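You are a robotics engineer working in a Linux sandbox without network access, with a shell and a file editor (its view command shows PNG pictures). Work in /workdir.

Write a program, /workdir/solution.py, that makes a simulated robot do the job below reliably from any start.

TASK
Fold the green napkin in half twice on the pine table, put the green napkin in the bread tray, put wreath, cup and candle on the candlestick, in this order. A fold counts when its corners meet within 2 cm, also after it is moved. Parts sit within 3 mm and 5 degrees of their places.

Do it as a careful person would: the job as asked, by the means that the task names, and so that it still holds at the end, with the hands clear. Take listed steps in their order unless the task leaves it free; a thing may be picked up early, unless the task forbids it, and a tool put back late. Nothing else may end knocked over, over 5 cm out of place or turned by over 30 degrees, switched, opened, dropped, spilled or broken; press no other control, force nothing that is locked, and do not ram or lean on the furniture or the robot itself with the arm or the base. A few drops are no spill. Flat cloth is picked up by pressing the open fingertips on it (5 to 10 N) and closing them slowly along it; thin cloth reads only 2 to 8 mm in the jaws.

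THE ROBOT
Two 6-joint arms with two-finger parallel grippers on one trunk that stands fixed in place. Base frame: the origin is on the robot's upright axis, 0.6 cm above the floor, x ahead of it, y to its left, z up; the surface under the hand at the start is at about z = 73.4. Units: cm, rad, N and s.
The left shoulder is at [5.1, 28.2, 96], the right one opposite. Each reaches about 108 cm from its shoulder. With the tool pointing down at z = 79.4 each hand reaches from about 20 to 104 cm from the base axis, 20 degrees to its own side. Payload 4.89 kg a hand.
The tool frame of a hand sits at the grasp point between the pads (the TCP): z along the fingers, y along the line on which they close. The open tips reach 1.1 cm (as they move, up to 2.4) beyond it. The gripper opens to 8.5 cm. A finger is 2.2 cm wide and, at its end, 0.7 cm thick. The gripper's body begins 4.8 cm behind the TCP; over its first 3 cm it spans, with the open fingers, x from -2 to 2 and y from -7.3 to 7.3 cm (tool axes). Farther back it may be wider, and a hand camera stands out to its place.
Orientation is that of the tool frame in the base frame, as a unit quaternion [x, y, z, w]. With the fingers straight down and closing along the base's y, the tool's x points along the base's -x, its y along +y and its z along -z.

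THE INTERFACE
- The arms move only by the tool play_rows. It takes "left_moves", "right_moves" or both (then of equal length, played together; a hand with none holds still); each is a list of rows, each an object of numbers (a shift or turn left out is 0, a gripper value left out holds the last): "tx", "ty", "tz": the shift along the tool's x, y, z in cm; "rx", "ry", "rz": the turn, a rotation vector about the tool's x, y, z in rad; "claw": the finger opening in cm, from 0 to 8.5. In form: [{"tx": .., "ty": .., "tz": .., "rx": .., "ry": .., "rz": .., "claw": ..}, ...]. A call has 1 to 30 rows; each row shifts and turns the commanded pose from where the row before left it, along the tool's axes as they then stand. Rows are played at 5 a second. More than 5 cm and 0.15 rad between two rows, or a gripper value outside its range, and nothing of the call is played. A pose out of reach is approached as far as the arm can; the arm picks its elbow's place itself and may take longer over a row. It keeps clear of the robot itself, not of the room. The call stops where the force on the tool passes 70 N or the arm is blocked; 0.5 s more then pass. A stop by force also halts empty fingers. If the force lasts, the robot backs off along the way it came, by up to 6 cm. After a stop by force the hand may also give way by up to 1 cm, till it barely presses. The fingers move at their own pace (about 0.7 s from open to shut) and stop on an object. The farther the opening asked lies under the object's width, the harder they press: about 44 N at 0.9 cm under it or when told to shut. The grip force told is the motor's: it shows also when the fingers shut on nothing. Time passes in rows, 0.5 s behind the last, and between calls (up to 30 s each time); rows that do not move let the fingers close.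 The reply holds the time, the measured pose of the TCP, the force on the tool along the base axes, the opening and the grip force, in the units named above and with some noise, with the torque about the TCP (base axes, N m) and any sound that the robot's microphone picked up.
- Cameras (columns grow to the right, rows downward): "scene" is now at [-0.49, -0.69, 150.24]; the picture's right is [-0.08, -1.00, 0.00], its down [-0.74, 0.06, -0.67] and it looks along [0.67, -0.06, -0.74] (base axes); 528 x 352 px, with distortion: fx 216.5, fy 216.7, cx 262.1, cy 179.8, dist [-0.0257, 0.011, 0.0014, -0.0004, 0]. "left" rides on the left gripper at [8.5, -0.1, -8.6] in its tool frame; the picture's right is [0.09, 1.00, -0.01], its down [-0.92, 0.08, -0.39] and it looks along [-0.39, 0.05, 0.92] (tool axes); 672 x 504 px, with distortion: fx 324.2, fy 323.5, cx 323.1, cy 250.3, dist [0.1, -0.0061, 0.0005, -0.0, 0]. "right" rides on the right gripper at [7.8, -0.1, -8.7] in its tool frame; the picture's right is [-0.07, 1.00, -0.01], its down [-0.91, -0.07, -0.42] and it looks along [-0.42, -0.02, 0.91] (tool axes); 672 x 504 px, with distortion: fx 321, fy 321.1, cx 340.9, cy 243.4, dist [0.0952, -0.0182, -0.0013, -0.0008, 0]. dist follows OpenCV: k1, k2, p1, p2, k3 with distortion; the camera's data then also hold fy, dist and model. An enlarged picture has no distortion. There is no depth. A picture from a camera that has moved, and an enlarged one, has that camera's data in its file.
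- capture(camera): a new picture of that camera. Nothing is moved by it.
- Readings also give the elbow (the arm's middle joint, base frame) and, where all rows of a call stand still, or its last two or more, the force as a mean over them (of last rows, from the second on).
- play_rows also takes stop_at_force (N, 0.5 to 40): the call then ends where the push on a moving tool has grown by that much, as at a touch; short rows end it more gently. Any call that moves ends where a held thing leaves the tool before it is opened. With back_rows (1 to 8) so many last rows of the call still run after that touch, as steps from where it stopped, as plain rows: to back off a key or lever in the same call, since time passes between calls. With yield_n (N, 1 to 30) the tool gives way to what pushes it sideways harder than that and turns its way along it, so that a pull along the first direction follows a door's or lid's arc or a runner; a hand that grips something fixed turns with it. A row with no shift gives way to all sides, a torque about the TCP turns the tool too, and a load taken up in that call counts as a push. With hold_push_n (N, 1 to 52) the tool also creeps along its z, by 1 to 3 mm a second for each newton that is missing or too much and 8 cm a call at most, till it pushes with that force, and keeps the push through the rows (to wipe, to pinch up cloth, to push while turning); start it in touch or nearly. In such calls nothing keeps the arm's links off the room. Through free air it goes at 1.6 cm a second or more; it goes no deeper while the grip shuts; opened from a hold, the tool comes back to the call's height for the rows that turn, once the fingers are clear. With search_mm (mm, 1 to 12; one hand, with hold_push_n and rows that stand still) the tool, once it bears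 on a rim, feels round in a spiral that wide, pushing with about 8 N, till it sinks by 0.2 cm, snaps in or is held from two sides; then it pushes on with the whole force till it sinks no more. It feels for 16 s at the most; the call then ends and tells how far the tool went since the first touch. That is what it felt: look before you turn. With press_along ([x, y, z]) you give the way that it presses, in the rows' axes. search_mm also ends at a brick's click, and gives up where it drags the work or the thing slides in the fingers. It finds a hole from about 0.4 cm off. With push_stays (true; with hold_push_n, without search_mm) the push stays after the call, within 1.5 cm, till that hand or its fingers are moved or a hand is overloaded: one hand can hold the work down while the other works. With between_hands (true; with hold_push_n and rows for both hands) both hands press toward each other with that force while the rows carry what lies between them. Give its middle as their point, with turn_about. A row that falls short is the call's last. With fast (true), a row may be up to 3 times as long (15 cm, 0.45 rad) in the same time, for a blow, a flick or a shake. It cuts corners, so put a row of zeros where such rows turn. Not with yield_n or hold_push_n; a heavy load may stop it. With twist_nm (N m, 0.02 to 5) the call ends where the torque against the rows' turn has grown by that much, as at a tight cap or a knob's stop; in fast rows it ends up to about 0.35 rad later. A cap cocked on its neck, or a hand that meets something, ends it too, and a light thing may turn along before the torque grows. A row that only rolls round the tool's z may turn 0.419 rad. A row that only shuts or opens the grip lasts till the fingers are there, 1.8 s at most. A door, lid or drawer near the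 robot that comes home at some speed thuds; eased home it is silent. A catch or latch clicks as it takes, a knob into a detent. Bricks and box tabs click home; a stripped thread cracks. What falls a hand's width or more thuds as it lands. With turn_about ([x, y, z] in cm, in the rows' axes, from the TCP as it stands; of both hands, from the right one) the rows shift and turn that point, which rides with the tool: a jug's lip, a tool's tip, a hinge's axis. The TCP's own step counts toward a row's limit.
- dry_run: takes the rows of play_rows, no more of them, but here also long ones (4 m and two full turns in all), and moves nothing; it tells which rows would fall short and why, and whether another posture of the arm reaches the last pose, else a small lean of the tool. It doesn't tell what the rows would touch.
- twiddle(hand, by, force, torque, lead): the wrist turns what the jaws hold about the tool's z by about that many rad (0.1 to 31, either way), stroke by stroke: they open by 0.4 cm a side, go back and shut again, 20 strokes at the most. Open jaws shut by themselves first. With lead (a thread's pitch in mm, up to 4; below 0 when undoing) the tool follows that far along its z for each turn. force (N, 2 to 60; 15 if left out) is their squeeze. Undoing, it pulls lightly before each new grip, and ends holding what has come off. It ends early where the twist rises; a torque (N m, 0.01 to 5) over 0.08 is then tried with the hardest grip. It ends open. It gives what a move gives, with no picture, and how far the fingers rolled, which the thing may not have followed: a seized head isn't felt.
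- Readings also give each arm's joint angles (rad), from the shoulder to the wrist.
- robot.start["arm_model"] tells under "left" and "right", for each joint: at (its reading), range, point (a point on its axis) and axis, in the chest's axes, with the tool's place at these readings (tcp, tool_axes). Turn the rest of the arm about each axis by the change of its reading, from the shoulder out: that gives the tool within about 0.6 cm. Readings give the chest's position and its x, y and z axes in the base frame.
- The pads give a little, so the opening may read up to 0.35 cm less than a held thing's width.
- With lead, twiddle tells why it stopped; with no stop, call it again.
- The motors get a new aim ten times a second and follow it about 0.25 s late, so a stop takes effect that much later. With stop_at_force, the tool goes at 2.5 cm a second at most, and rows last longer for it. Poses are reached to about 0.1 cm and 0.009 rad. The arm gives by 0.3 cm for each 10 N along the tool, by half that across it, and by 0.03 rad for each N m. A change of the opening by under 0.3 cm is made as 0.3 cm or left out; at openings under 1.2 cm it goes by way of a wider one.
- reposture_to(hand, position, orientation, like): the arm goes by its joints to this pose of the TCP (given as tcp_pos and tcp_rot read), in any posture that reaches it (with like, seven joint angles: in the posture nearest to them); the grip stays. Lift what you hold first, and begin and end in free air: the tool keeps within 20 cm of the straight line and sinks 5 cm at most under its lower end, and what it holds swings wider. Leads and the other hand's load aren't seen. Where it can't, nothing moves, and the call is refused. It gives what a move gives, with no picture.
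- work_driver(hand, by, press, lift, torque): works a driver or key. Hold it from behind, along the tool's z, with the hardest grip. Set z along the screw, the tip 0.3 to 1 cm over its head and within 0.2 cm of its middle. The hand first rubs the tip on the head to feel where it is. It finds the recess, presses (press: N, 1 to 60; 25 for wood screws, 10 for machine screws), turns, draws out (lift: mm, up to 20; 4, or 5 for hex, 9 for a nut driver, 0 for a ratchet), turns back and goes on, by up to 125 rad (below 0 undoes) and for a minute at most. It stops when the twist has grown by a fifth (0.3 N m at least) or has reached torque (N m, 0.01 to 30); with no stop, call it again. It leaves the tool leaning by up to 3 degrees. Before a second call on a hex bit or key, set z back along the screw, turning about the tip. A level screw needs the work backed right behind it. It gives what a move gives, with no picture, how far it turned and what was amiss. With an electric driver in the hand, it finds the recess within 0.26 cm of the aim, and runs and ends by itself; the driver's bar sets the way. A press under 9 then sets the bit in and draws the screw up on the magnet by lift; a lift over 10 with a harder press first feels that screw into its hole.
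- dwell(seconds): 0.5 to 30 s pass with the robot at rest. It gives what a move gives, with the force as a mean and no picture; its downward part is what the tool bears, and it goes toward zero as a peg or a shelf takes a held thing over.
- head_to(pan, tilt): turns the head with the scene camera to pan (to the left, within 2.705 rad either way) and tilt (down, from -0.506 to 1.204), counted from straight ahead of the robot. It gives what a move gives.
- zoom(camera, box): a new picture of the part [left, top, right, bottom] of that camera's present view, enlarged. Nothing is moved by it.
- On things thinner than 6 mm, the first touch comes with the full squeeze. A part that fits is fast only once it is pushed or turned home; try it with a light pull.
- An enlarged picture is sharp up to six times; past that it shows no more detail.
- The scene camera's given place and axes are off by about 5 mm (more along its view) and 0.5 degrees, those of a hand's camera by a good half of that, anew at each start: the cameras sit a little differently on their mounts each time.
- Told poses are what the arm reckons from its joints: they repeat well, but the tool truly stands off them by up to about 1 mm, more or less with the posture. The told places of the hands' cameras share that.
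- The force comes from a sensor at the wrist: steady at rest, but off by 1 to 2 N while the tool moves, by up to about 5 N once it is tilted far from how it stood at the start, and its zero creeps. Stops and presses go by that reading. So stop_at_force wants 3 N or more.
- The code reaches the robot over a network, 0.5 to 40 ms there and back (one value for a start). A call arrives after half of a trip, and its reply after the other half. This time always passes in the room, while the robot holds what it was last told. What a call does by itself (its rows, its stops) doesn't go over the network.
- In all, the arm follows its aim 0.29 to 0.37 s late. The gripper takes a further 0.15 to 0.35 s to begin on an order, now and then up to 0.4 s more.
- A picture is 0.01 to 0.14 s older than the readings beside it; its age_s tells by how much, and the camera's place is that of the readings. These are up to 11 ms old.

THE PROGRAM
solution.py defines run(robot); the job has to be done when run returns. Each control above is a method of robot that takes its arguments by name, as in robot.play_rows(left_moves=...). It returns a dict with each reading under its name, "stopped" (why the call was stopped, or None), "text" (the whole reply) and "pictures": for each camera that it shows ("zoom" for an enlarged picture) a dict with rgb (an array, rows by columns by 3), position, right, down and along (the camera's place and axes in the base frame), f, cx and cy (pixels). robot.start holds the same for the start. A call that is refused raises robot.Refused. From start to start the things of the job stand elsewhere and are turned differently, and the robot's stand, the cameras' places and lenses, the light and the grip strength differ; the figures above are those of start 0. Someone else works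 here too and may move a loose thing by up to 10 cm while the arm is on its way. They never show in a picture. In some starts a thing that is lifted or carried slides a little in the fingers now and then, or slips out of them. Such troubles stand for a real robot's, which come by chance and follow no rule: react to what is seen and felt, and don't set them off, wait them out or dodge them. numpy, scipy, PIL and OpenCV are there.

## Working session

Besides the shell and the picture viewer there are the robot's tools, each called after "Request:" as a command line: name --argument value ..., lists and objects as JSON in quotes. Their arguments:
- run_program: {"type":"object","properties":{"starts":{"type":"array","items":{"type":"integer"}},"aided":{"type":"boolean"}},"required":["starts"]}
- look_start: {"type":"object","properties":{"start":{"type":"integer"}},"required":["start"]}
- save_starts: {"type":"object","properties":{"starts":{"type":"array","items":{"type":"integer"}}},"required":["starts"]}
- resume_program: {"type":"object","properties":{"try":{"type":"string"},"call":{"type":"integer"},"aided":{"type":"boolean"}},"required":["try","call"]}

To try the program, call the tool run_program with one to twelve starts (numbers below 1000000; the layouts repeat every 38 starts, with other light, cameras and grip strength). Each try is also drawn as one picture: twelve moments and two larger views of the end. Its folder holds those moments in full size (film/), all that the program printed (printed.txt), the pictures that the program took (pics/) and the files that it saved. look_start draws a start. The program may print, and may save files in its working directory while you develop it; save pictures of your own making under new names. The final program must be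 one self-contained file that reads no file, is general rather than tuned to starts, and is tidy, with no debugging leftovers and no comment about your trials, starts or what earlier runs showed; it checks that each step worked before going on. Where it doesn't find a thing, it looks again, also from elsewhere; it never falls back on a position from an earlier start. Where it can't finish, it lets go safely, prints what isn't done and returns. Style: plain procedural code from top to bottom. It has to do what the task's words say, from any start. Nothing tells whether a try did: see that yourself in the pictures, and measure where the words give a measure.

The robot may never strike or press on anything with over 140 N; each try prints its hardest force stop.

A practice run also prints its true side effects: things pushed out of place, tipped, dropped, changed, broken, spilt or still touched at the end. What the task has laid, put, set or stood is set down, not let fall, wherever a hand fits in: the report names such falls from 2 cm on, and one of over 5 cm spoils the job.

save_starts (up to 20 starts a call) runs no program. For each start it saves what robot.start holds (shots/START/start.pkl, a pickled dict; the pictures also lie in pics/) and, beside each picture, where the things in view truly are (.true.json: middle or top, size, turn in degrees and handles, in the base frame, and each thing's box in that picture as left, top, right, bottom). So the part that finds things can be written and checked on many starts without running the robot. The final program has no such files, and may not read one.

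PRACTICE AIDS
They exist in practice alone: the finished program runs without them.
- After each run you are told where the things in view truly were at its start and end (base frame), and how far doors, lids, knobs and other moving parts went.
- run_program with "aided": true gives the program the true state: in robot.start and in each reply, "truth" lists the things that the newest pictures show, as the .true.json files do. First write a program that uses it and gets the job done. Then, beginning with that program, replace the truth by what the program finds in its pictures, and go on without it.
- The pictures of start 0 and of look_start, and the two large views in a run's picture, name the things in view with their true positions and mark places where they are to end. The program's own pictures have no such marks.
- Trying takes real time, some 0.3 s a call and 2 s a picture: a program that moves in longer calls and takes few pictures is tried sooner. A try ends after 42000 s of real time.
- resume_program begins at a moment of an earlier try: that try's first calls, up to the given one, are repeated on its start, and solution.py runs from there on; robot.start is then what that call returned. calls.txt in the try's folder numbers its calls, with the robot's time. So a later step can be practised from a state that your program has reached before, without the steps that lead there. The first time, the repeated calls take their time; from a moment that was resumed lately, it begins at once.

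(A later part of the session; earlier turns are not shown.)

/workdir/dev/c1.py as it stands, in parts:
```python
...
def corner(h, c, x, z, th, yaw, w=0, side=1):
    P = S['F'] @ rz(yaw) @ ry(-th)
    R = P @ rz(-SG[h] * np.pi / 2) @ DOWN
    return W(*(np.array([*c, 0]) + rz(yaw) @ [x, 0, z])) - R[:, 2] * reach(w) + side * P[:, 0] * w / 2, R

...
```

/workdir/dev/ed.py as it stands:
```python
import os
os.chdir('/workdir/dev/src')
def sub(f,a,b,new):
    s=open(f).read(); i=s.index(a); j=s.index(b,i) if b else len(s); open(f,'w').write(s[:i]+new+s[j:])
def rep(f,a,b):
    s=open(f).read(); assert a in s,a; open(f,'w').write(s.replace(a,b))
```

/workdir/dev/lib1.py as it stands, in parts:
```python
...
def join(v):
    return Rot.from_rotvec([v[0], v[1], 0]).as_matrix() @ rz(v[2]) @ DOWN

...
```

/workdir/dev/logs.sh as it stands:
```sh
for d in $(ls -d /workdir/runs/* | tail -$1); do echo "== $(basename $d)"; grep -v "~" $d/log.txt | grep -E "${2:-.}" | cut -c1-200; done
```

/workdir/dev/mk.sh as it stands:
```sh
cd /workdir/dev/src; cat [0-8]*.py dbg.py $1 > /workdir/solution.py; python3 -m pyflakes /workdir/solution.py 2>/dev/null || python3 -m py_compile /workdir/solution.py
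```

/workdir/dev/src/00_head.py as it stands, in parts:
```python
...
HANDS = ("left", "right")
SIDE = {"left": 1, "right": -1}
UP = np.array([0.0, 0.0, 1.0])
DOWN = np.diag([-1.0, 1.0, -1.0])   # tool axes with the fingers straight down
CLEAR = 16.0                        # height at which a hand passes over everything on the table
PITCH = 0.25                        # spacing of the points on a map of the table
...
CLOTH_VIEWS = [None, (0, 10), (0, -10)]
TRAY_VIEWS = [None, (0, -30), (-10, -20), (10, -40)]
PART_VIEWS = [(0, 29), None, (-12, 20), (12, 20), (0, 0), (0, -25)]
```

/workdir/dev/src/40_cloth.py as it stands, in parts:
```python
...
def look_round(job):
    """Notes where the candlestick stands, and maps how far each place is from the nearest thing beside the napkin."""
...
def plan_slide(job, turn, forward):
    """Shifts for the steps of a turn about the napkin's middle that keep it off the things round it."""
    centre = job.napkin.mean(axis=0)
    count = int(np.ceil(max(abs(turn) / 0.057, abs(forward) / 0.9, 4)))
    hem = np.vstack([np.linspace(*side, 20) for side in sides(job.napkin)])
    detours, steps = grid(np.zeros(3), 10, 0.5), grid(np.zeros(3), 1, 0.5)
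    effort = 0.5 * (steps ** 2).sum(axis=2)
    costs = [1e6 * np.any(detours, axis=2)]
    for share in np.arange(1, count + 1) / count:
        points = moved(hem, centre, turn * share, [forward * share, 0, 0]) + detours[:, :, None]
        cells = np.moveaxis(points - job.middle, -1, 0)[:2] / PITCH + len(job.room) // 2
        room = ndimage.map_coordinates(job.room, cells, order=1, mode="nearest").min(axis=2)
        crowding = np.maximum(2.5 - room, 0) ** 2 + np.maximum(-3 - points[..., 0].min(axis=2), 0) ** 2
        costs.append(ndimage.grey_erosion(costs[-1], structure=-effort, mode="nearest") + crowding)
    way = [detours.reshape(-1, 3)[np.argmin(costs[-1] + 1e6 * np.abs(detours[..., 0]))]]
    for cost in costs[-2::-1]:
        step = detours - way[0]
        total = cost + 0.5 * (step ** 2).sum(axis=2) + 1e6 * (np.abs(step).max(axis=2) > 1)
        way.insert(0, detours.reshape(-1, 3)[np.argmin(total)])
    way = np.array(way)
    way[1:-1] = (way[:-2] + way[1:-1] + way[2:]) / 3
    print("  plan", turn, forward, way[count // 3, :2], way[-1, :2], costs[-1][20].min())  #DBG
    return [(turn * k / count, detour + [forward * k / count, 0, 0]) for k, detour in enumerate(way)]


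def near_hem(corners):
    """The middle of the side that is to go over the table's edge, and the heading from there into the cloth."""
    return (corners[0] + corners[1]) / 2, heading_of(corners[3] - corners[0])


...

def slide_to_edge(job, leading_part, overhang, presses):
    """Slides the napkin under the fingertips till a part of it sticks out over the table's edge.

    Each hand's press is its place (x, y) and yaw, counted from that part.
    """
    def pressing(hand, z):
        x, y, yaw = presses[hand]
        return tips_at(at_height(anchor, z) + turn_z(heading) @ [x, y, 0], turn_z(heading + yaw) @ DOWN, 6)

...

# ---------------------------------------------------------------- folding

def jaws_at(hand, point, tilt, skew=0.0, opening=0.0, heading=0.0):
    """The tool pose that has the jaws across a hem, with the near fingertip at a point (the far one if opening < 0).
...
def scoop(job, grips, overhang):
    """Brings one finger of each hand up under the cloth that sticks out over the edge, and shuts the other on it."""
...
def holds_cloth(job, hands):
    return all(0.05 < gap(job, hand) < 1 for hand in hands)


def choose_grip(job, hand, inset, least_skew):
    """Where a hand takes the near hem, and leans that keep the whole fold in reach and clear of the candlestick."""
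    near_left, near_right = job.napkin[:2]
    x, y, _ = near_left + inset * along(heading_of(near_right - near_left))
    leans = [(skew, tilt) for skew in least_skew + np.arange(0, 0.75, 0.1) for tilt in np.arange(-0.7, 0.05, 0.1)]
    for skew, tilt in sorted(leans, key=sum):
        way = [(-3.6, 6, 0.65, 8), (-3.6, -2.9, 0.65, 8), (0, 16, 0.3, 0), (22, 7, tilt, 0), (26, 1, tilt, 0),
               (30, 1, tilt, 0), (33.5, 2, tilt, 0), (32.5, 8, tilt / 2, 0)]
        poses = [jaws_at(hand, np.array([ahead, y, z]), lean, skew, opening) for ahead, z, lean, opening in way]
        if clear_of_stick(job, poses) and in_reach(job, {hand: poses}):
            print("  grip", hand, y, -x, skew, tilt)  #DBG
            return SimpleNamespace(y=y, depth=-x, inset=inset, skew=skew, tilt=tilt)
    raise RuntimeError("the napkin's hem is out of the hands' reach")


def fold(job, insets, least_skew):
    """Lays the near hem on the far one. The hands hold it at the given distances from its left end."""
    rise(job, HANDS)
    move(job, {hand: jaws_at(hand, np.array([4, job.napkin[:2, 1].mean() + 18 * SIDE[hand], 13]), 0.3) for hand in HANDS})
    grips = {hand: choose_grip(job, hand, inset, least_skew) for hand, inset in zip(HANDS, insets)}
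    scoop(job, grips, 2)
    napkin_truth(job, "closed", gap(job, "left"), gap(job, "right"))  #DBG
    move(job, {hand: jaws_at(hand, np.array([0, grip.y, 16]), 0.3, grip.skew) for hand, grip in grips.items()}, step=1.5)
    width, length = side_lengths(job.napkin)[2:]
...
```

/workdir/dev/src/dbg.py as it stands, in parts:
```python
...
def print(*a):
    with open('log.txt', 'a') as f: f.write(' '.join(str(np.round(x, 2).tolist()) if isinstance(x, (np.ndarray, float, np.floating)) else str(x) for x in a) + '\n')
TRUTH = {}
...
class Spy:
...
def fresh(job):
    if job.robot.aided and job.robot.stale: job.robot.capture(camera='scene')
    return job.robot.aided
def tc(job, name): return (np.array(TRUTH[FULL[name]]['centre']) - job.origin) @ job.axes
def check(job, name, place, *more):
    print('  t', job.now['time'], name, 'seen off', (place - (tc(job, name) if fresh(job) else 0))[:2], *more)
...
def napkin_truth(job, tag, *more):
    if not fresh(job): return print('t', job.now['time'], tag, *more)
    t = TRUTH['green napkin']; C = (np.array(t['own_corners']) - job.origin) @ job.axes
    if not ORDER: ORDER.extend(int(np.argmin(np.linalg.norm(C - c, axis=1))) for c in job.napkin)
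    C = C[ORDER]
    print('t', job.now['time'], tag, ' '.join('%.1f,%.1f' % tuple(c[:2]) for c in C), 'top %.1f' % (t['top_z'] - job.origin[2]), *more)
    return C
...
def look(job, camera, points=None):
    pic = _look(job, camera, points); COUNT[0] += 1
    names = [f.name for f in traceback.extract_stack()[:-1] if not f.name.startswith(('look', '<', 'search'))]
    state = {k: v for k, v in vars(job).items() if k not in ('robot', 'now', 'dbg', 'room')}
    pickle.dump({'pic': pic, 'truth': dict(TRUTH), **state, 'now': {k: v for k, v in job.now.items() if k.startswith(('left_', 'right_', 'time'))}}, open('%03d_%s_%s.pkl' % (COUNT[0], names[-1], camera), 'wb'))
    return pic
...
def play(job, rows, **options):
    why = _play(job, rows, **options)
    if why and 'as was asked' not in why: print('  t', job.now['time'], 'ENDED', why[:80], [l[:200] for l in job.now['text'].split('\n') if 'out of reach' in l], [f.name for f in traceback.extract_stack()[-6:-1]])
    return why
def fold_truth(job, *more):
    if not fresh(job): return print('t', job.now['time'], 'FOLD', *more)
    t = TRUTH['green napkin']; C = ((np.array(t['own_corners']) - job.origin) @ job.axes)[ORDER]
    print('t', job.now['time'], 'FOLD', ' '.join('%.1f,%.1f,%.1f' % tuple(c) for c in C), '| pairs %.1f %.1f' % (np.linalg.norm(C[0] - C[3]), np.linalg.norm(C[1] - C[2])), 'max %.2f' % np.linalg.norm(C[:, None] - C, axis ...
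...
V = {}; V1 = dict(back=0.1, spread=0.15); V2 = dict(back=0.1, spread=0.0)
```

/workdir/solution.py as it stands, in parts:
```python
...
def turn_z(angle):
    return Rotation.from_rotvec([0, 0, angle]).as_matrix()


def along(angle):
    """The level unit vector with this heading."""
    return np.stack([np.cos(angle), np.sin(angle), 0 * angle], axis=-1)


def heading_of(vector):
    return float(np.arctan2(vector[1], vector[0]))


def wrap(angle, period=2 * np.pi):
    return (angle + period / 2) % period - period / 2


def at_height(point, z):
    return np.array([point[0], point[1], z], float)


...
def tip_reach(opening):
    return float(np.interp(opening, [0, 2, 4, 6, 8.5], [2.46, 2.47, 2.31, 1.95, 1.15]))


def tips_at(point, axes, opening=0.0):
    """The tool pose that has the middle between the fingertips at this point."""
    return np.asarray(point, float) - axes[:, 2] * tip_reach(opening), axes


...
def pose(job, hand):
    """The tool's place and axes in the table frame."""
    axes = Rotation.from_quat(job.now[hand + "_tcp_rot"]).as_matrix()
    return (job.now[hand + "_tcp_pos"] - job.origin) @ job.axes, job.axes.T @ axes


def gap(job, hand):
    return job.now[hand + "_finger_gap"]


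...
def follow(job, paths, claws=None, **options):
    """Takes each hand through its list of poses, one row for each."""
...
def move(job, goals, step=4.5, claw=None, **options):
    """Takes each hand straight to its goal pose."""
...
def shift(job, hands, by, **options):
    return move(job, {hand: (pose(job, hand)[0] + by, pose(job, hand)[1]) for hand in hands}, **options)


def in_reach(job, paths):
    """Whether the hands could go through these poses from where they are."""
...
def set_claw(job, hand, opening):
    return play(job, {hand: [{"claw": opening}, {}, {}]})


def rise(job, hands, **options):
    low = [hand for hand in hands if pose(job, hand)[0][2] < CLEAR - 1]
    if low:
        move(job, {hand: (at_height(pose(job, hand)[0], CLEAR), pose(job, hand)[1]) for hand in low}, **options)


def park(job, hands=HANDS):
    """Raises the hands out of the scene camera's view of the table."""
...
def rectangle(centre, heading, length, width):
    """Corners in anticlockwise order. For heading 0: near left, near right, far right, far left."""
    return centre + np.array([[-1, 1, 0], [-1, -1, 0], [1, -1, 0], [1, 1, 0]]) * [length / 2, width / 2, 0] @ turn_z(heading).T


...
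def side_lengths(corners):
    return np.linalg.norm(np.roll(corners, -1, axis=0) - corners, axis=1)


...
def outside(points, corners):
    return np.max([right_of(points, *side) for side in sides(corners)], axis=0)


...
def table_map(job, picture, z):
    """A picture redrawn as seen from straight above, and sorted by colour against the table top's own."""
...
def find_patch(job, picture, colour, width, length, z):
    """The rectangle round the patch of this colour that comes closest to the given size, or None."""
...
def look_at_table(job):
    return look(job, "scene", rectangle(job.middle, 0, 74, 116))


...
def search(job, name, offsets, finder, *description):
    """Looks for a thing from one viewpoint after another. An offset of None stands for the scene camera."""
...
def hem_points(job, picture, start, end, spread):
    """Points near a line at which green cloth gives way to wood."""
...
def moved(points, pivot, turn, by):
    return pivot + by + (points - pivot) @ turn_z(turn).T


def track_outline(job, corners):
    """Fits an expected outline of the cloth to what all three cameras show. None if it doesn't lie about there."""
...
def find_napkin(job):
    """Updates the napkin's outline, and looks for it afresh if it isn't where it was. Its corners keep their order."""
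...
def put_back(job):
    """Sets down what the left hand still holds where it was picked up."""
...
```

View /workdir/dev/v.png

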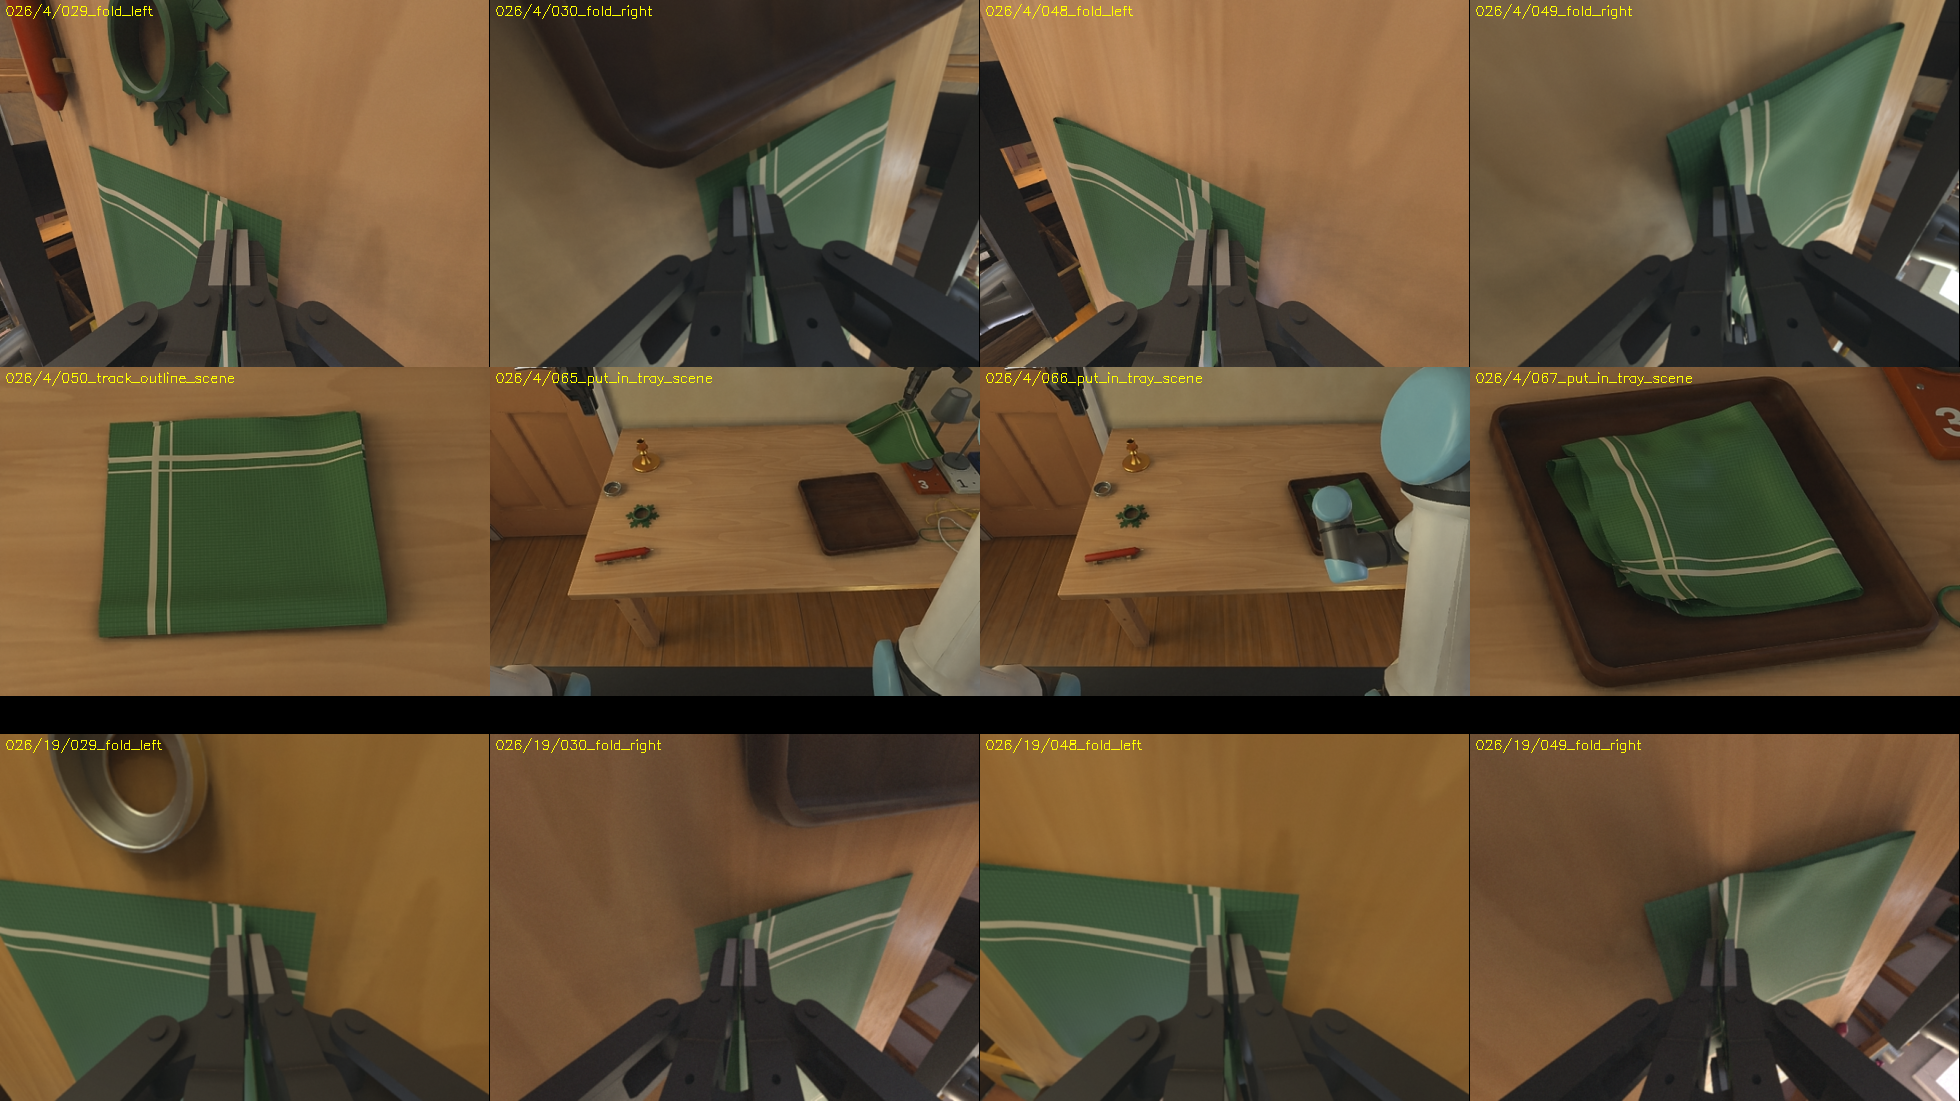

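```bash
cd /workdir/dev && python3 - <<'EOF'
exec(open('/workdir/dev/ed.py').read())
rep('40_cloth.py','''    way = [detours.reshape(-1, 3)[np.argmin(costs[-1] + 1e6 * np.abs(detours[..., 0]))]]
''','''    aside = 0.02 * (centre[1] + detours[..., 1]) ** 2   # both hands reach best straight ahead
    way = [detours.reshape(-1, 3)[np.argmin(costs[-1] + aside + 1e6 * np.abs(detours[..., 0]))]]
''')
sub('40_cloth.py','def slide_to_edge','# ---------------------------------------------------------------- folding','''def hover(job, presses):
    """Brings the half-open hands over the places where they are to press."""
    rise(job, presses)
    for z in (CLEAR - 2, 7):
        move(job, {hand: (place + z * UP, axes) for hand, (place, axes) in presses.items()}, claw=6)


def slide(job, presses, turn, forward):
    """Presses the fingertips lightly on the napkin, and turns and shifts it on the table."""
    centre, way = job.napkin.mean(axis=0), plan_slide(job, turn, forward)
    move(job, presses, step=1.2, claw=6)
    paths = {hand: [(moved(pose(job, hand)[0], centre, angle, by), turn_z(angle) @ pose(job, hand)[1]) for angle, by in way]
             for hand in presses}
    follow(job, paths, hold_push_n=4.5)
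    shift(job, presses, 7 * UP, step=3)
    job.napkin = moved(job.napkin, centre, *way[-1])


def slide_to_edge(job, leading_part, overhang, spots):
    """Slides the napkin till a part of it sticks out over the table's edge.

    A hand's spot on the cloth is a place (x, y) and a yaw, counted from that part.
    """
    slides = 0
    for _ in range(10):
        find_napkin(job)
        napkin_truth(job, "~slide", job.napkin[:, :2].round(1), job.dbg)  #DBG
        anchor, heading = leading_part(job.napkin)
        front = job.napkin[job.napkin[:, 0] < anchor[0] + 5, 0]
        if np.abs(front + overhang).max() < 0.3 + 0.15 * slides and abs(heading) < 0.1:
            napkin_truth(job, "at edge", slides)  #DBG
            return
        presses = {hand: tips_at(at_height(anchor, 0.3) + turn_z(heading) @ [x, y, 0], turn_z(heading + yaw) @ DOWN, 6)
                   for hand, (x, y, yaw) in spots.items()}
        if any(np.linalg.norm(pose(job, hand)[0] - presses[hand][0] - 7 * UP) > 2 for hand in presses):
            hover(job, presses)
        else:
            ahead = moved(anchor, job.napkin.mean(axis=0), -heading, 0)[0]
            slide(job, presses, -heading, -ahead - overhang - 0.2)
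            slides += 1
    raise RuntimeError("the napkin could not be brought to the table's edge")


''')
rep('40_cloth.py','(33.5, 2, tilt, 0), (32.5, 8, tilt / 2, 0)','(34.5, 2, tilt, 0), (33.5, 8, tilt / 2, 0)')
sub('40_cloth.py','def fold(job',None,'''def take_hem(job, insets, least_skew):
    """Takes the near hem with both hands, at the given distances from its left end."""
    rise(job, HANDS)
    move(job, {hand: jaws_at(hand, np.array([4, job.napkin[:2, 1].mean() + 18 * SIDE[hand], 13]), 0.3) for hand in HANDS})
    grips = {hand: choose_grip(job, hand, inset, least_skew) for hand, inset in zip(HANDS, insets)}
    scoop(job, grips, 2)
    napkin_truth(job, "~closed", gap(job, "left"), gap(job, "right"))  #DBG
    return grips


def hem_to(job, grips, x, z):
    move(job, {hand: jaws_at(hand, np.array([x, grip.y, z]), 0.3, grip.skew) for hand, grip in grips.items()}, step=1.5)


def lay_back(job, grips, far):
    """Lays the napkin flat again, its far hem staying at this x, lets go and draws it back onto the table."""
    length = side_lengths(job.napkin)[3]
    if pose(job, "left")[0][0] > 5:
        hem_to(job, grips, 20, 14)
        hem_to(job, grips, 7, 17)
    hem_to(job, grips, far - length + 1, 1)
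    play(job, {hand: [{"claw": 3}, {}, {}] for hand in HANDS})
    shift(job, HANDS, np.array([-3, 0, 5]), step=1)
    job.napkin = job.napkin + [far - job.napkin[3, 0], 0, 0]
    presses = {"right": tips_at(at_height(job.napkin[2:].mean(axis=0), 0.3) - [9, 0, 0], DOWN, 6)}
    park(job, ["left"])
    hover(job, presses)
    slide(job, presses, 0, length + 2 - far)


def hems_meet(job, grips, far_hem):
    """Whether both hand cameras see the lower hem as far ahead of the fingers as the upper one reaches into them."""
    for hand, grip in grips.items():
        place, axes = pose(job, hand)
        ahead = hem_points(job, look(job, hand), *far_hem, 3.5) - place - tip_reach(0) * axes[:, 2]
        ahead = ahead[np.abs(ahead[:, 1]) < 5, 0]
        print("  hem ahead", hand, len(ahead), len(ahead) and np.median(ahead) - grip.depth)  #DBG
        if len(ahead) and not -1.3 < np.median(ahead) - grip.depth < 2.2:
            return False
    return holds_cloth(job, HANDS)


def lay_over(job, grips):
    """Lifts the held hem, lays it on the far one and lets go. Lays it back and returns False if that goes wrong."""
    if not holds_cloth(job, HANDS):
        lay_back(job, grips, job.napkin[3, 0])
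        return False
    hem_to(job, grips, 0, 16)
    width, length = side_lengths(job.napkin)[2:]
    lower = track_outline(job, rectangle(job.napkin.mean(axis=0) + [1, 0, 0], near_hem(job.napkin)[1], length / 2, width))
    napkin_truth(job, "~lifted", lower is not None and lower[2:, :2].round(1), job.dbg)  #DBG
    if lower is None or not holds_cloth(job, HANDS):
        lay_back(job, grips, job.napkin[3, 0] - 9)
        return False
    ahead, across = along(near_hem(lower)[1]), along(heading_of(lower[2] - lower[3]))

    def paths(way):
        """Poses for points (x past the place where the hems would meet, z, share of the tilt, opening)."""
        return {hand: [jaws_at(hand, at_height(lower[3], z) + grip.inset * across + (x - grip.depth - V["back"]) * ahead + [0, SIDE[hand] * V["spread"], 0],
                               share * grip.tilt, grip.skew, -opening) for x, z, share, opening in way]
                for hand, grip in grips.items()}

    move(job, {hand: path[0] for hand, path in paths([(-17.5, 17, 0, 0)]).items()}, step=1.5)
    arc = [(8.75 * (share + np.sin(share * np.pi / 2) - 2), 1.1 + 7.95 * (1 - share + np.cos(share * np.pi / 2)),
            min(1.5 * share, 1), 0) for share in np.arange(1, 21) / 20]
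    follow(job, paths(arc + [(x, 1.1, 1, 0) for x in (1, 2, 3)]))   # the last stretch pulls the crease tight
    napkin_truth(job, "~laid")  #DBG
    if not hems_meet(job, grips, lower[2:] + 3.5 * ahead):
        lay_back(job, grips, lower[3, 0] + 3.5)
        return False
    stroke = [(3, 1.1), (3, 1.1), (3, 1.1), (3.5, 1.1), (4.2, 1.1), (5, 1.1), (6, 1.3), (7, 2.1)]
    follow(job, paths([(3, 1.1, 1, 0.75)] + [(x, z, 1, 1.5) for x, z in stroke]), 1.5)
    move(job, {hand: path[0] for hand, path in paths([(6, 8, 0.5, 0)]).items()})
    job.napkin = lower + 3.5 * ahead
    return True


def fold(job, spots, insets, least_skew):
    """Folds the napkin in half, its first side onto the opposite one. Then its left side counts as the first."""
    for _ in range(3):
        look_round(job)
        slide_to_edge(job, near_hem, 2, spots)
        half = side_lengths(job.napkin) / [1, 2, 1, 2]
        if lay_over(job, take_hem(job, insets, least_skew)):
            park(job)
            find_napkin(job)
            fold_truth(job, side_lengths(job.napkin) - half)  #DBG
            if np.any(side_lengths(job.napkin) - half > [2.2, 1.4, 2.2, 1.4]):
                break
            job.napkin = np.roll(job.napkin, 1, axis=0)
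            return
        V["back"] = 0.1  #DBG
    raise RuntimeError("the napkin's corners do not meet")


def fold_first(job):
    V.update(V1)  #DBG
    fold(job, {"left": (6.5, 14, -1), "right": (6.5, -14, 1)}, (2, side_lengths(job.napkin)[0] - 2), 0)


def fold_second(job):
    for far in (33, 30, 27, 24):
        if in_reach(job, {"right": [tips_at([far, job.napkin[:, 1].mean() + 4, 7], turn_z(2.07) @ DOWN)]}):
            break
    V.update(V2); print("  far", far)  #DBG
    fold(job, {"left": (7, 3, 0.5), "right": (far, 3, 2.07)}, (2.5, 15.7), -0.15)


# ---------------------------------------------------------------- the tray

def find_tray(job, picture):
    return find_patch(job, picture, "dark", 29, 29, 1.5)


def tray_has_moved(job, tray):
    """Whether bare table shows where the tray stood."""
    points, _, masks = table_map(job, look_at_table(job), 1.5)
    print("  bare in tray", (ndimage.binary_opening(masks["bare"], iterations=2) & (outside(points, tray) < -1.5)).sum() * PITCH ** 2)  #DBG
    return (ndimage.binary_opening(masks["bare"], iterations=2) & (outside(points, tray) < -1.5)).sum() * PITCH ** 2 > 25


def napkin_in_tray(job, tray):
    """Whether a square of cloth lies within the tray's rim."""
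    cloth = find_patch(job, look_at_table(job), "cloth", 20, 20, 1.5)
    print("  in tray", cloth is not None and (outside(cloth, tray).round(1), side_lengths(cloth)[:2].round(1)))  #DBG
    return cloth is not None and outside(cloth, tray).max() < 0.5


def over_tray(tray, x, z, tilt, opening=0.0):
    """A pose of the right hand on the tray's diagonal, which runs from its near left to its far right corner."""
    heading = wrap(heading_of(tray[1] - tray[0]), np.pi / 2) - np.pi / 4
    return jaws_at("right", at_height(tray.mean(axis=0), z) + x * along(heading), tilt, 0, opening, heading)


def lay_in_tray(job, tray):
    """Lets the hanging napkin down in the tray's far corner, draws it out along the diagonal and lets go."""
    for _ in range(4):
        move(job, {"right": over_tray(tray, 15, 30, 0.1)}, step=2.5)
        if not holds_cloth(job, ["right"]):
            return
        seen = find_tray(job, look_at_table(job))
        if seen is not None:
            tray = seen
        check(job, "tray", tray.mean(axis=0), seen is not None, side_lengths(tray)[:2])  #DBG
        move(job, {"right": over_tray(tray, 15, 30, 0.1)}, step=1.5)
        for x, z, tilt in V["lay"]:
            move(job, {"right": over_tray(tray, x, z, tilt)}, step=1.5)
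        if not tray_has_moved(job, tray):
            break
    napkin_truth(job, "~laid")  #DBG
    way = [(0, 0, 0.7), (0, 0, 1.5), (0, 0, 1.5), (0.5, 0, 1.5), (1.2, 0, 1.5), (2, 0.2, 1.5), (3, 0.8, 1.5), (4, 2, 1.5), (5, 5, 1.5)]
    follow(job, {"right": [over_tray(tray, x - back, z + up, tilt, opening) for back, up, opening in way]}, 1.5)
    if V["pat"]:
        fold_truth(job)  #DBG
        for x, opening in V["pat"]:
            heading = wrap(heading_of(tray[1] - tray[0]), np.pi / 2) - np.pi / 4
            move(job, {"right": tips_at(at_height(tray.mean(axis=0), 7) + x * along(heading), turn_z(heading) @ DOWN, opening)}, claw=opening)
            shift(job, ["right"], -6.2 * UP, step=0.5, stop_at_force=4)
            shift(job, ["right"], 6 * UP)


def put_in_tray(job):
    """Carries the folded napkin by its four corners, so that they stay together."""
    for _ in range(4):
        tray = search(job, "tray", TRAY_VIEWS, find_tray)
        park(job)
        if napkin_in_tray(job, tray):
            look(job, "scene", tray); fold_truth(job); check(job, "napkin", tc(job, "tray") if fresh(job) else 0 * UP)  #DBG
            job.napkin = tray
            return
        look_round(job)
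        slide_to_edge(job, near_corner, 3, {"right": (9.5, 0, np.pi / 2)})
        y = job.napkin[0, 1]
        scoop(job, {"right": SimpleNamespace(y=y, skew=0)}, 3)
        napkin_truth(job, "closed", gap(job, "right"))  #DBG
        move(job, {"right": jaws_at("right", np.array([8, y, 30]), 0.2)}, step=2)
        lay_in_tray(job, tray)
    raise RuntimeError("the napkin does not lie in the tray")
''')
rep('00_head.py',"TRAY_VIEWS = [None, (0, -30), (-10, -20), (10, -40)]","TRAY_VIEWS = [None, (0, -30), (-10, -20), (5, -15)]")
EOF
cat > src/90_run.py <<'EOF'


# ---------------------------------------------------------------- the job

def let_go_safely(job):
    """Sets down whatever the hands still hold."""
    put_back(job)
    for hand in HANDS:
        if holds_cloth(job, [hand]):
            shift(job, [hand], (3.5 - pose(job, hand)[0][2]) * UP, step=0.5, stop_at_force=4)
            set_claw(job, hand, 4)


def run(robot):
    job = SimpleNamespace(robot=robot, now=robot.start, origin=np.array([0, 0, 73.8]), axes=np.eye(3),
                          middle=np.array([65.0, 0, 0]), socket=None, wreathed=False, picked_at=None,
                          mount_error={camera: np.zeros(6) for camera in ("scene", *HANDS)})
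    job.robot = Spy(robot); variant(job)  #DBG
    steps = [("finding the table and the napkin", survey), ("the first fold", fold_first), ("the second fold", fold_second),
             ("napkin in the tray", put_in_tray), ("wreath on the candlestick", put_wreath),
             ("cup on the candlestick", put_cup), ("candle in the candlestick", put_candle)]
    try:
        while steps:
            steps[0][1](job)
            steps.pop(0)
    except (RuntimeError, robot.Refused) as trouble:
        print(f"Stopped because {trouble}. Not done: {', '.join(name for name, _ in steps)}.")
        print(traceback.format_exc())  #DBG
        let_go_safely(job)
    park(job)
EOF
cat > p4.py <<'EOF'

def variant(job):
    c = TRUTH['green napkin']['centre'][:2] if job.robot.aided else [0, 0]
    LAY=[[70.9, -5.0], [61.0, -8.6], [56.6, -6.2], [63.4, -2.4], [62.1, -0.1], [53.4, 5.3], [60.6, -7.3], [69.4, 1.2], [60.2, -3.7], [59.6, 4.9], [63.7, 0.3], [57.2, -4.5], [64.5, 8.7], [77.2, 5.5], [64.3, 5.0], [65.1, -1.2], [69.9, -9.0], [62.5, -3.6], [64.2, -1.8], [71.9, -10.3], [58.7, 8.0], [53.4, 6.7], [69.6, -4.9], [69.9, -6.3], [59.3, 2.8], [60.9, 0.0], [72.8, 15.9], [61.3, -5.6], [66.6, 4.6], [73.0, -4.9], [50.6, 8.1], [62.3, -12.4], [58.7, -5.6], [58.6, -10.3], [71.6, 2.3], [68.0, -6.0], [69.2, 2.9], [63.1, -9.3]]
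    n = int(np.argmin(np.linalg.norm(np.array(LAY) - c, axis=1)))
    A = [(15, 26, 0.1), (4, 22.5, 0.4), (-5, 13.5, 0.7), (-10.5, 1.5, 0.7)]
    B = [(15, 26, 0.1), (-6.5, 4.5, 0.7), (-10.5, 1.5, 0.7)]
    V.update(lay=A, pat=[])
    if n % 2: V.update(lay=B)
    if n in (26, 21): V.update(pat=[(-11.5, 0), (-7.5, 8)])
    if n == 8: V1.update(back=3.2)
    print('variant', n, V)
EOF
echo 'cd /workdir/dev/src; cat [0-9]*.py dbg.py $1 > /workdir/solution.py; python3 -m pyflakes /workdir/solution.py 2>/dev/null || python3 -m py_compile /workdir/solution.py' > mk.sh; sh mk.sh ../p4.py
```

```text
(no output)
```

Request:
run_program --starts '[26,21,8,14,33,16]' --aided true

```text
start 26: the program ran to its end; ended at 279 s after 341 calls; force stops 0; side effects: none; picture: runs/027_start26/film.png
truly, at the start (base frame, cm): green napkin middle [72.8, 15.9, 74.0], its own corners [[50.2, 32.9, 74.0], [55.7, -6.7, 74.0], [95.3, -1.2, 74.0], [89.8, 38.4, 74.0]], 100% lying open; pine table top [86.8, -31.8, 74.0], turned -174.0 degrees; bread tray top [72.8, -20.9, 74.6], turned -80.0 degrees; brass candlestick middle [81.7, 47.7, 78.7], turned -17.0 degrees; leaf wreath middle [63.4, 51.7, 74.7], turned -80.0 degrees; drip cup middle [70.6, 43.3, 74.7], turned -86.0 degrees; red candle middle [47.7, 45.7, 75.3], turned 101.0 degrees; candle rest middle [47.7, 46.0, 74.5], turned -79.0 degrees; bread tray middle [72.8, -20.9, 75.3], turned -80.0 degrees
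truly, at the end (base frame, cm): green napkin middle [64.5, 8.6, 74.2], its own corners [[46.0, 16.3, 74.6], [83.2, 18.2, 74.0], [83.8, 18.9, 74.0], [45.1, 15.8, 74.0]], 47% lying open; pine table top [86.8, -31.8, 74.0], turned -174.0 degrees; bread tray top [72.8, -20.9, 74.6], turned -80.0 degrees; brass candlestick middle [81.7, 47.7, 78.7], turned -17.0 degrees; leaf wreath middle [63.4, 51.7, 74.7], turned -80.0 degrees; drip cup middle [70.6, 43.3, 74.7], turned -86.0 degrees; red candle middle [47.7, 45.7, 75.3], turned 101.0 degrees

start 21: the program ran to its end; ended at 302 s after 315 calls; force stops 0; side effects: none; picture: runs/027_start21/film.png
truly, at the start (base frame, cm): green napkin middle [53.4, 6.7, 74.6], its own corners [[32.7, 26.0, 74.6], [34.0, -14.0, 74.6], [74.0, -12.6, 74.6], [72.7, 27.3, 74.6]], 100% lying open; pine table top [67.5, -43.1, 74.6], turned -179.0 degrees; bread tray top [49.7, -29.4, 75.2], turned -86.0 degrees; brass candlestick middle [72.6, 35.0, 79.5], turned -108.0 degrees; leaf wreath middle [52.4, 44.0, 75.4], turned 26.0 degrees; drip cup middle [51.2, 34.6, 75.4], turned -62.0 degrees; red candle middle [37.4, 35.0, 76.0], turned 164.0 degrees; bread tray middle [49.7, -29.4, 75.8], turned -86.0 degrees; candle rest middle [37.2, 35.8, 75.2], turned -63.0 degrees
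truly, at the end (base frame, cm): green napkin middle [48.3, -28.6, 75.6], its own corners [[39.8, -20.3, 75.3], [40.0, -20.2, 75.3], [39.3, -20.0, 75.2], [39.3, -20.3, 75.3]], 25% lying open; pine table top [67.5, -43.1, 74.6], turned -179.0 degrees; bread tray top [49.7, -29.4, 75.2], turned -86.0 degrees; brass candlestick middle [72.6, 35.0, 79.5], turned -108.0 degrees; leaf wreath middle [72.7, 35.0, 76.4], turned 26.0 degrees; drip cup middle [72.6, 35.0, 82.7], turned -63.0 degrees; red candle middle [72.6, 35.1, 89.2], turned -60.0 degrees; bread tray middle [49.7, -29.4, 75.8], turned -86.0 degrees

start 8: the program ran to its end; ended at 162 s after 194 calls; force stops 0; side effects: none; picture: runs/027_start8/film.png
truly, at the start (base frame, cm): green napkin middle [60.2, -3.7, 73.1], its own corners [[40.8, 16.9, 73.1], [39.6, -23.1, 73.1], [79.6, -24.3, 73.1], [80.8, 15.7, 73.1]], 100% lying open; pine table top [63.8, -54.5, 73.1], turned 178.0 degrees; bread tray top [46.1, -41.5, 73.6], turned -92.0 degrees; brass candlestick middle [71.4, 28.1, 77.9], turned 180.0 degrees; leaf wreath middle [52.5, 34.1, 73.8], turned 159.0 degrees; drip cup middle [50.6, 20.5, 73.8], turned -99.0 degrees; red candle middle [36.8, 28.1, 74.5], turned 99.0 degrees; door lever middle [104.5, 56.0, 101.1], turned to -0.0 degrees (shut 0.0, open 40.0); candle rest middle [36.7, 28.5, 73.6], turned -81.0 degrees
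truly, at the end (base frame, cm): green napkin middle [48.1, -3.4, 73.2], its own corners [[30.3, 16.3, 73.8], [29.3, -22.0, 73.1], [66.9, -23.5, 73.1], [66.6, 16.5, 73.1]], 93% lying open; pine table top [63.8, -54.5, 73.1], turned 178.0 degrees; bread tray top [46.1, -41.5, 73.6], turned -92.0 degrees; brass candlestick middle [71.4, 28.1, 77.9], turned 180.0 degrees; leaf wreath middle [52.5, 34.1, 73.8], turned 159.0 degrees; drip cup middle [50.6, 20.5, 73.8], turned -99.0 degrees; red candle middle [36.8, 28.1, 74.5], turned 99.0 degrees
truly, parts that move: door lever turns from 0 (shut) to 40 (open) degrees: -0 at the start, -0 to -0 on the way, -0 at the end

start 14: the program ran to its end; ended at 131 s after 135 calls; force stops 0; side effects: none; picture: runs/027_start14/film.png
truly, at the start (base frame, cm): green napkin middle [64.3, 5.0, 73.3], its own corners [[43.7, 24.3, 73.3], [45.0, -15.6, 73.3], [84.9, -14.4, 73.3], [83.6, 25.6, 73.3]], 100% lying open; pine table top [74.3, -44.5, 73.3], turned 179.0 degrees; bread tray top [69.8, -31.5, 73.8], turned -99.0 degrees; brass candlestick middle [89.1, 32.9, 77.9], turned -72.0 degrees; leaf wreath middle [59.5, 36.1, 74.0], turned -85.0 degrees; drip cup middle [74.2, 30.2, 74.0], turned -152.0 degrees; red candle middle [47.0, 39.5, 74.6], turned 87.0 degrees; candle rest middle [47.0, 39.8, 73.8], turned -93.0 degrees; bread tray middle [69.8, -31.5, 74.4], turned -99.0 degrees
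truly, at the end (base frame, cm): green napkin middle [59.3, 6.3, 73.5], its own corners [[63.6, 25.7, 74.8], [65.5, -10.1, 75.9], [66.8, -13.8, 73.3], [65.5, 26.2, 73.3]], 49% lying open; pine table top [74.3, -44.5, 73.3], turned 179.0 degrees; bread tray top [66.6, -29.4, 73.8], turned -95.0 degrees; brass candlestick middle [89.1, 32.9, 77.9], turned -72.0 degrees; leaf wreath middle [59.5, 36.1, 74.0], turned -85.0 degrees; drip cup middle [74.2, 30.2, 74.0], turned -152.0 degrees; red candle middle [47.0, 39.5, 74.6], turned 87.0 degrees

start 33: the program ran to its end; ended at 318 s after 345 calls; force stops 0; side effects: none; picture: runs/027_start33/film.png
truly, at the start (base frame, cm): green napkin middle [58.6, -10.3, 74.9], its own corners [[39.1, 10.2, 74.9], [38.2, -29.8, 74.9], [78.2, -30.8, 74.9], [79.1, 9.2, 74.9]], 100% lying open; pine table top [68.4, -59.4, 74.9], turned 178.0 degrees; bread tray top [59.3, -46.4, 75.5], turned -90.0 degrees; brass candlestick middle [80.4, 21.2, 79.7], turned -67.0 degrees; leaf wreath middle [54.3, 26.5, 75.6], turned -95.0 degrees; drip cup middle [54.9, 16.4, 75.6], turned -69.0 degrees; red candle middle [40.1, 22.8, 76.3], turned 86.0 degrees; candle rest middle [40.1, 23.2, 75.4], turned -94.0 degrees; bread tray middle [59.3, -46.4, 76.2], turned -90.0 degrees
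truly, at the end (base frame, cm): green napkin middle [58.3, -45.4, 76.0], its own corners [[51.0, -36.7, 77.0], [50.7, -37.1, 76.5], [50.0, -36.8, 76.4], [49.9, -37.5, 77.0]], 24% lying open; pine table top [68.4, -59.4, 74.9], turned 178.0 degrees; bread tray top [59.3, -46.4, 75.5], turned -90.0 degrees; brass candlestick middle [80.5, 21.2, 79.7], turned -67.0 degrees; leaf wreath middle [80.6, 21.1, 76.6], turned -95.0 degrees; drip cup middle [80.5, 21.1, 82.8], turned -69.0 degrees; red candle middle [80.5, 21.2, 89.2], turned -54.0 degrees
truly, parts that move: door lever turns from 0 (shut) to 40 (open) degrees: -0 at the start, -0 to -0 on the way, -0 at the end

start 16: the program ran to its end; ended at 276 s after 301 calls; force stops 0; side effects: none; picture: runs/027_start16/film.png
truly, at the start (base frame, cm): green napkin middle [69.9, -9.0, 75.0], its own corners [[51.0, 12.0, 75.0], [49.0, -27.9, 75.0], [88.9, -30.0, 75.0], [90.9, 10.0, 75.0]], 100% lying open; pine table top [68.0, -59.4, 75.0], turned 174.0 degrees; bread tray top [61.8, -45.6, 75.5], turned -89.0 degrees; brass candlestick middle [87.1, 24.9, 79.9], turned 179.0 degrees; leaf wreath middle [58.1, 26.3, 75.7], turned -122.0 degrees; drip cup middle [75.2, 29.0, 75.7], turned -24.0 degrees; red candle middle [48.1, 22.0, 76.3], turned -97.0 degrees; candle rest middle [48.2, 21.6, 75.5], turned -57.0 degrees
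truly, at the end (base frame, cm): green napkin middle [59.5, -42.9, 76.3], its own corners [[52.4, -36.3, 77.2], [53.1, -35.7, 76.5], [52.3, -35.0, 76.7], [52.2, -36.4, 77.2]], 22% lying open; pine table top [68.0, -59.4, 75.0], turned 174.0 degrees; bread tray top [61.8, -45.6, 75.5], turned -89.0 degrees; brass candlestick middle [87.1, 24.9, 79.9], turned 179.0 degrees; leaf wreath middle [87.1, 25.0, 76.7], turned -119.0 degrees; drip cup middle [87.2, 24.9, 83.0], turned -27.0 degrees; red candle middle [87.1, 24.9, 89.5], turned -65.0 degrees
truly, parts that move: door lever turns from 0 (shut) to 40 (open) degrees: -0 at the start, -0 to -0 on the way, -0 at the end
```

```bash
cd /workdir/dev; sh logs.sh 6 'FOLD|ENDED|hem ahead|far|tray|napkin|Stopped|Error|lost|not seen|no circ|above seat|depth|offset'
```

```text
== 027_start14
  hem ahead left 1 -0.68
  hem ahead right 1 -1.07
t 130.8 FOLD 23.3,26.7,1.6 25.7,-9.1,2.7 27.1,-12.8,0.1 25.2,27.2,0.1 | pairs 2.5 4.7 max 40.02 top 2.7 [2.1, 2.76, -0.08, 1.95]
Stopped because the napkin's corners do not meet. Not done: the first fold, the second fold, napkin in the tray, wreath on the candlestick, cup on the candlestick, candle in the candlestick.
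    fold(job, {"left": (6.5, 14, -1), "right": (6.5, -14, 1)}, (2, side_lengths(job.napkin)[0] - 2), 0)
    raise RuntimeError("the napkin's corners do not meet")
RuntimeError: the napkin's corners do not meet
== 027_start16
  hem ahead left 2 0.7
  hem ahead right 3 0.92
t 71.1 FOLD 32.4,17.4,0.1 32.2,-20.5,0.1 33.4,-21.1,0.1 32.6,18.9,0.1 | pairs 1.6 1.4 max 40.06 top 0.7 [0.43, -0.03, -0.27, -0.17]
  far 33
  hem ahead left 10 0.08
  hem ahead right 13 0.33
t 120.1 FOLD 30.1,8.5,0.2 30.9,7.8,0.1 31.3,9.1,0.1 30.5,8.5,0.2 | pairs 0.4 1.4 max 1.39 top 2.0 [0.22, -0.4, -0.11, -0.58]
  in tray (array([15.1, 12.9, 32.2, 34.5]), array([18.2, 19.5]))
  t 158.1 tray seen off [0.1, -0.09] True [28.46, 28.82]
  bare in tray 0.0
  in tray (array([-1.4, -6.5, -2.6, -0.2]), array([20.2, 19.5]))
t 173.4 FOLD 17.2,-30.4,2.3 17.8,-29.8,1.6 16.9,-29.2,1.8 17.0,-30.6,2.3 | pairs 0.2 1.1 max 1.49 top 3.5
  t 173.4 napkin seen off [2.58, -2.44]
  above seat 0.23
  offset [-0.04, 0.11, 0.0]
  above seat 0.18
  depth 2.37
  depth 2.4
  depth 2.4
== 027_start21
  hem ahead left 4 0.02
  hem ahead right 2 0.68
t 70.2 FOLD 32.3,25.7,0.2 32.5,-13.2,0.2 33.1,-13.9,0.1 32.4,26.2,0.1 | pairs 0.5 0.9 max 40.03 top 1.0 [0.04, -0.08, -0.1, -0.02]
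  far 33
  hem ahead left 7 -0.29
  hem ahead right 12 0.58
t 116.2 FOLD 30.9,15.1,0.3 30.8,15.0,0.2 31.1,15.9,0.1 31.1,15.2,0.9 | pairs 0.6 1.0 max 1.06 top 2.7 [-0.16, -0.65, 0.02, -0.18]
  in tray (array([29.8, 10.6, 11.3, 30.4]), array([19.2, 18.1]))
  t 153.9 tray seen off [0.23, -0.13] True [29.61, 29.82]
  bare in tray 0.0
t 165.3 FOLD 7.9,-21.1,1.7 8.1,-21.1,1.6 7.4,-20.8,1.1 7.5,-21.1,1.9 | pairs 0.4 0.9 max 0.91 top 4.7
  in tray (array([-2.9, -5.5, -4.4, -3.2]), array([20.8, 19.8]))
t 182.3 FOLD 7.9,-21.1,0.8 8.1,-21.0,0.8 7.4,-20.8,0.7 7.4,-21.1,0.8 | pairs 0.5 0.7 max 0.73 top 4.8
  t 182.3 napkin seen off [1.38, -0.83]
  above seat -0.06
  offset [0.21, 0.12, 0.0]
  above seat -0.06
  offset [0.01, -0.06, 0.0]
  above seat -0.11
  depth 0.65
  t 295.2 ENDED stopped in row 4 (left hand): it sank and bears again, or is held from two sides [] ['_run_code', '<module>', 'run', 'put_candle', 'push_candle_home']
  depth 2.5
== 027_start26
  hem ahead left 4 0.46
  hem ahead right 4 0.47
t 79.5 FOLD 32.3,26.8,0.0 32.0,-12.0,0.4 32.4,-12.6,0.0 32.6,27.4,0.0 | pairs 0.6 0.9 max 40.03 top 1.2 [0.12, -0.02, -0.04, 0.22]
  far 27
  hem ahead left 11 0.87
  hem ahead right 13 2.34
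  t 147.1 ENDED out of reach ['right hand out of reach, approached as far as the arm can: row 2 (row 2: joint 3 at its end (1 is at the shoulder); short by 1.2 cm and 0.0 rad)'] ['lay_back', 'slide', 
  t 148.1 ENDED out of reach ['right hand out of reach, approached as far as the arm can: row 2 (row 2: joint 3 at its end (1 is at the shoulder); short by 3.6 cm and 0.0 rad)'] ['search', 'park', 'ri
  lost [2, 97, 0, 91]
  hem ahead left 10 0.65
  hem ahead right 16 2.74
Stopped because the napkin's corners do not meet. Not done: the second fold, napkin in the tray, wreath on the candlestick, cup on the candlestick, candle in the candlestick.
    fold(job, {"left": (7, 3, 0.5), "right": (far, 3, 2.07)}, (2.5, 15.7), -0.15)
    raise RuntimeError("the napkin's corners do not meet")
RuntimeError: the napkin's corners do not meet
== 027_start33
  hem ahead left 2 0.26
  hem ahead right 4 0.23
t 69.7 FOLD 31.7,11.8,0.1 32.1,-27.2,0.4 32.5,-28.0,0.1 32.6,12.0,0.1 | pairs 0.9 0.9 max 40.02 top 0.9 [0.09, 0.05, -0.11, -0.06]
  far 33
  hem ahead left 6 0.17
  hem ahead right 13 0.1
t 116.3 FOLD 31.9,1.9,0.2 31.2,2.3,0.1 31.7,2.9,0.1 31.3,2.6,0.2 | pairs 0.9 0.8 max 1.02 top 3.0 [0.21, -0.82, -0.18, -1.15]
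  in tray (array([14.7, 14.1, 33.1, 33.7]), array([17.5, 19. ]))
  t 160.1 tray seen off [0.43, -0.28] True [28.45, 28.27]
  bare in tray 0.0
  in tray (array([-2.3, -4.8, -3.7, -2.8]), array([21., 20.]))
t 175.5 FOLD 17.0,-35.2,2.2 16.7,-35.6,1.7 16.0,-35.3,1.6 15.9,-36.0,2.2 | pairs 1.4 0.8 max 1.36 top 5.0
  t 175.5 napkin seen off [1.03, -0.97]
  above seat 0.02
  offset [-0.09, 0.2, 0.0]
  above seat 0.13
  offset [-0.13, 0.3, 0.0]
  above seat 0.05
  offset [-0.07, 0.23, 0.0]
  above seat 0.01
  depth 0.78
  t 307.4 ENDED stopped in row 4 (left hand): it sank and bears again, or is held from two sides [] ['_run_code', '<module>', 'run', 'put_candle', 'push_candle_home']
  depth 2.4
  depth 2.48
== 027_start8
  hem ahead left 3 4.17
  t 87.3 ENDED out of reach ["right hand out of reach, approached as far as the arm can: row 15 (row 15: the arm would meet the robot's body; short by 1.0 cm and 0.0 rad)"] ['lay_over', 'lay_back', 'h
  lost [0, 74, 0, 80]
Stopped because the napkin could not be brought to the table's edge. Not done: the first fold, the second fold, napkin in the tray, wreath on the candlestick, cup on the candlestick, candle in the can
    fold(job, {"left": (6.5, 14, -1), "right": (6.5, -14, 1)}, (2, side_lengths(job.napkin)[0] - 2), 0)
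    raise RuntimeError("the napkin could not be brought to the table's edge")
RuntimeError: the napkin could not be brought to the table's edge
```

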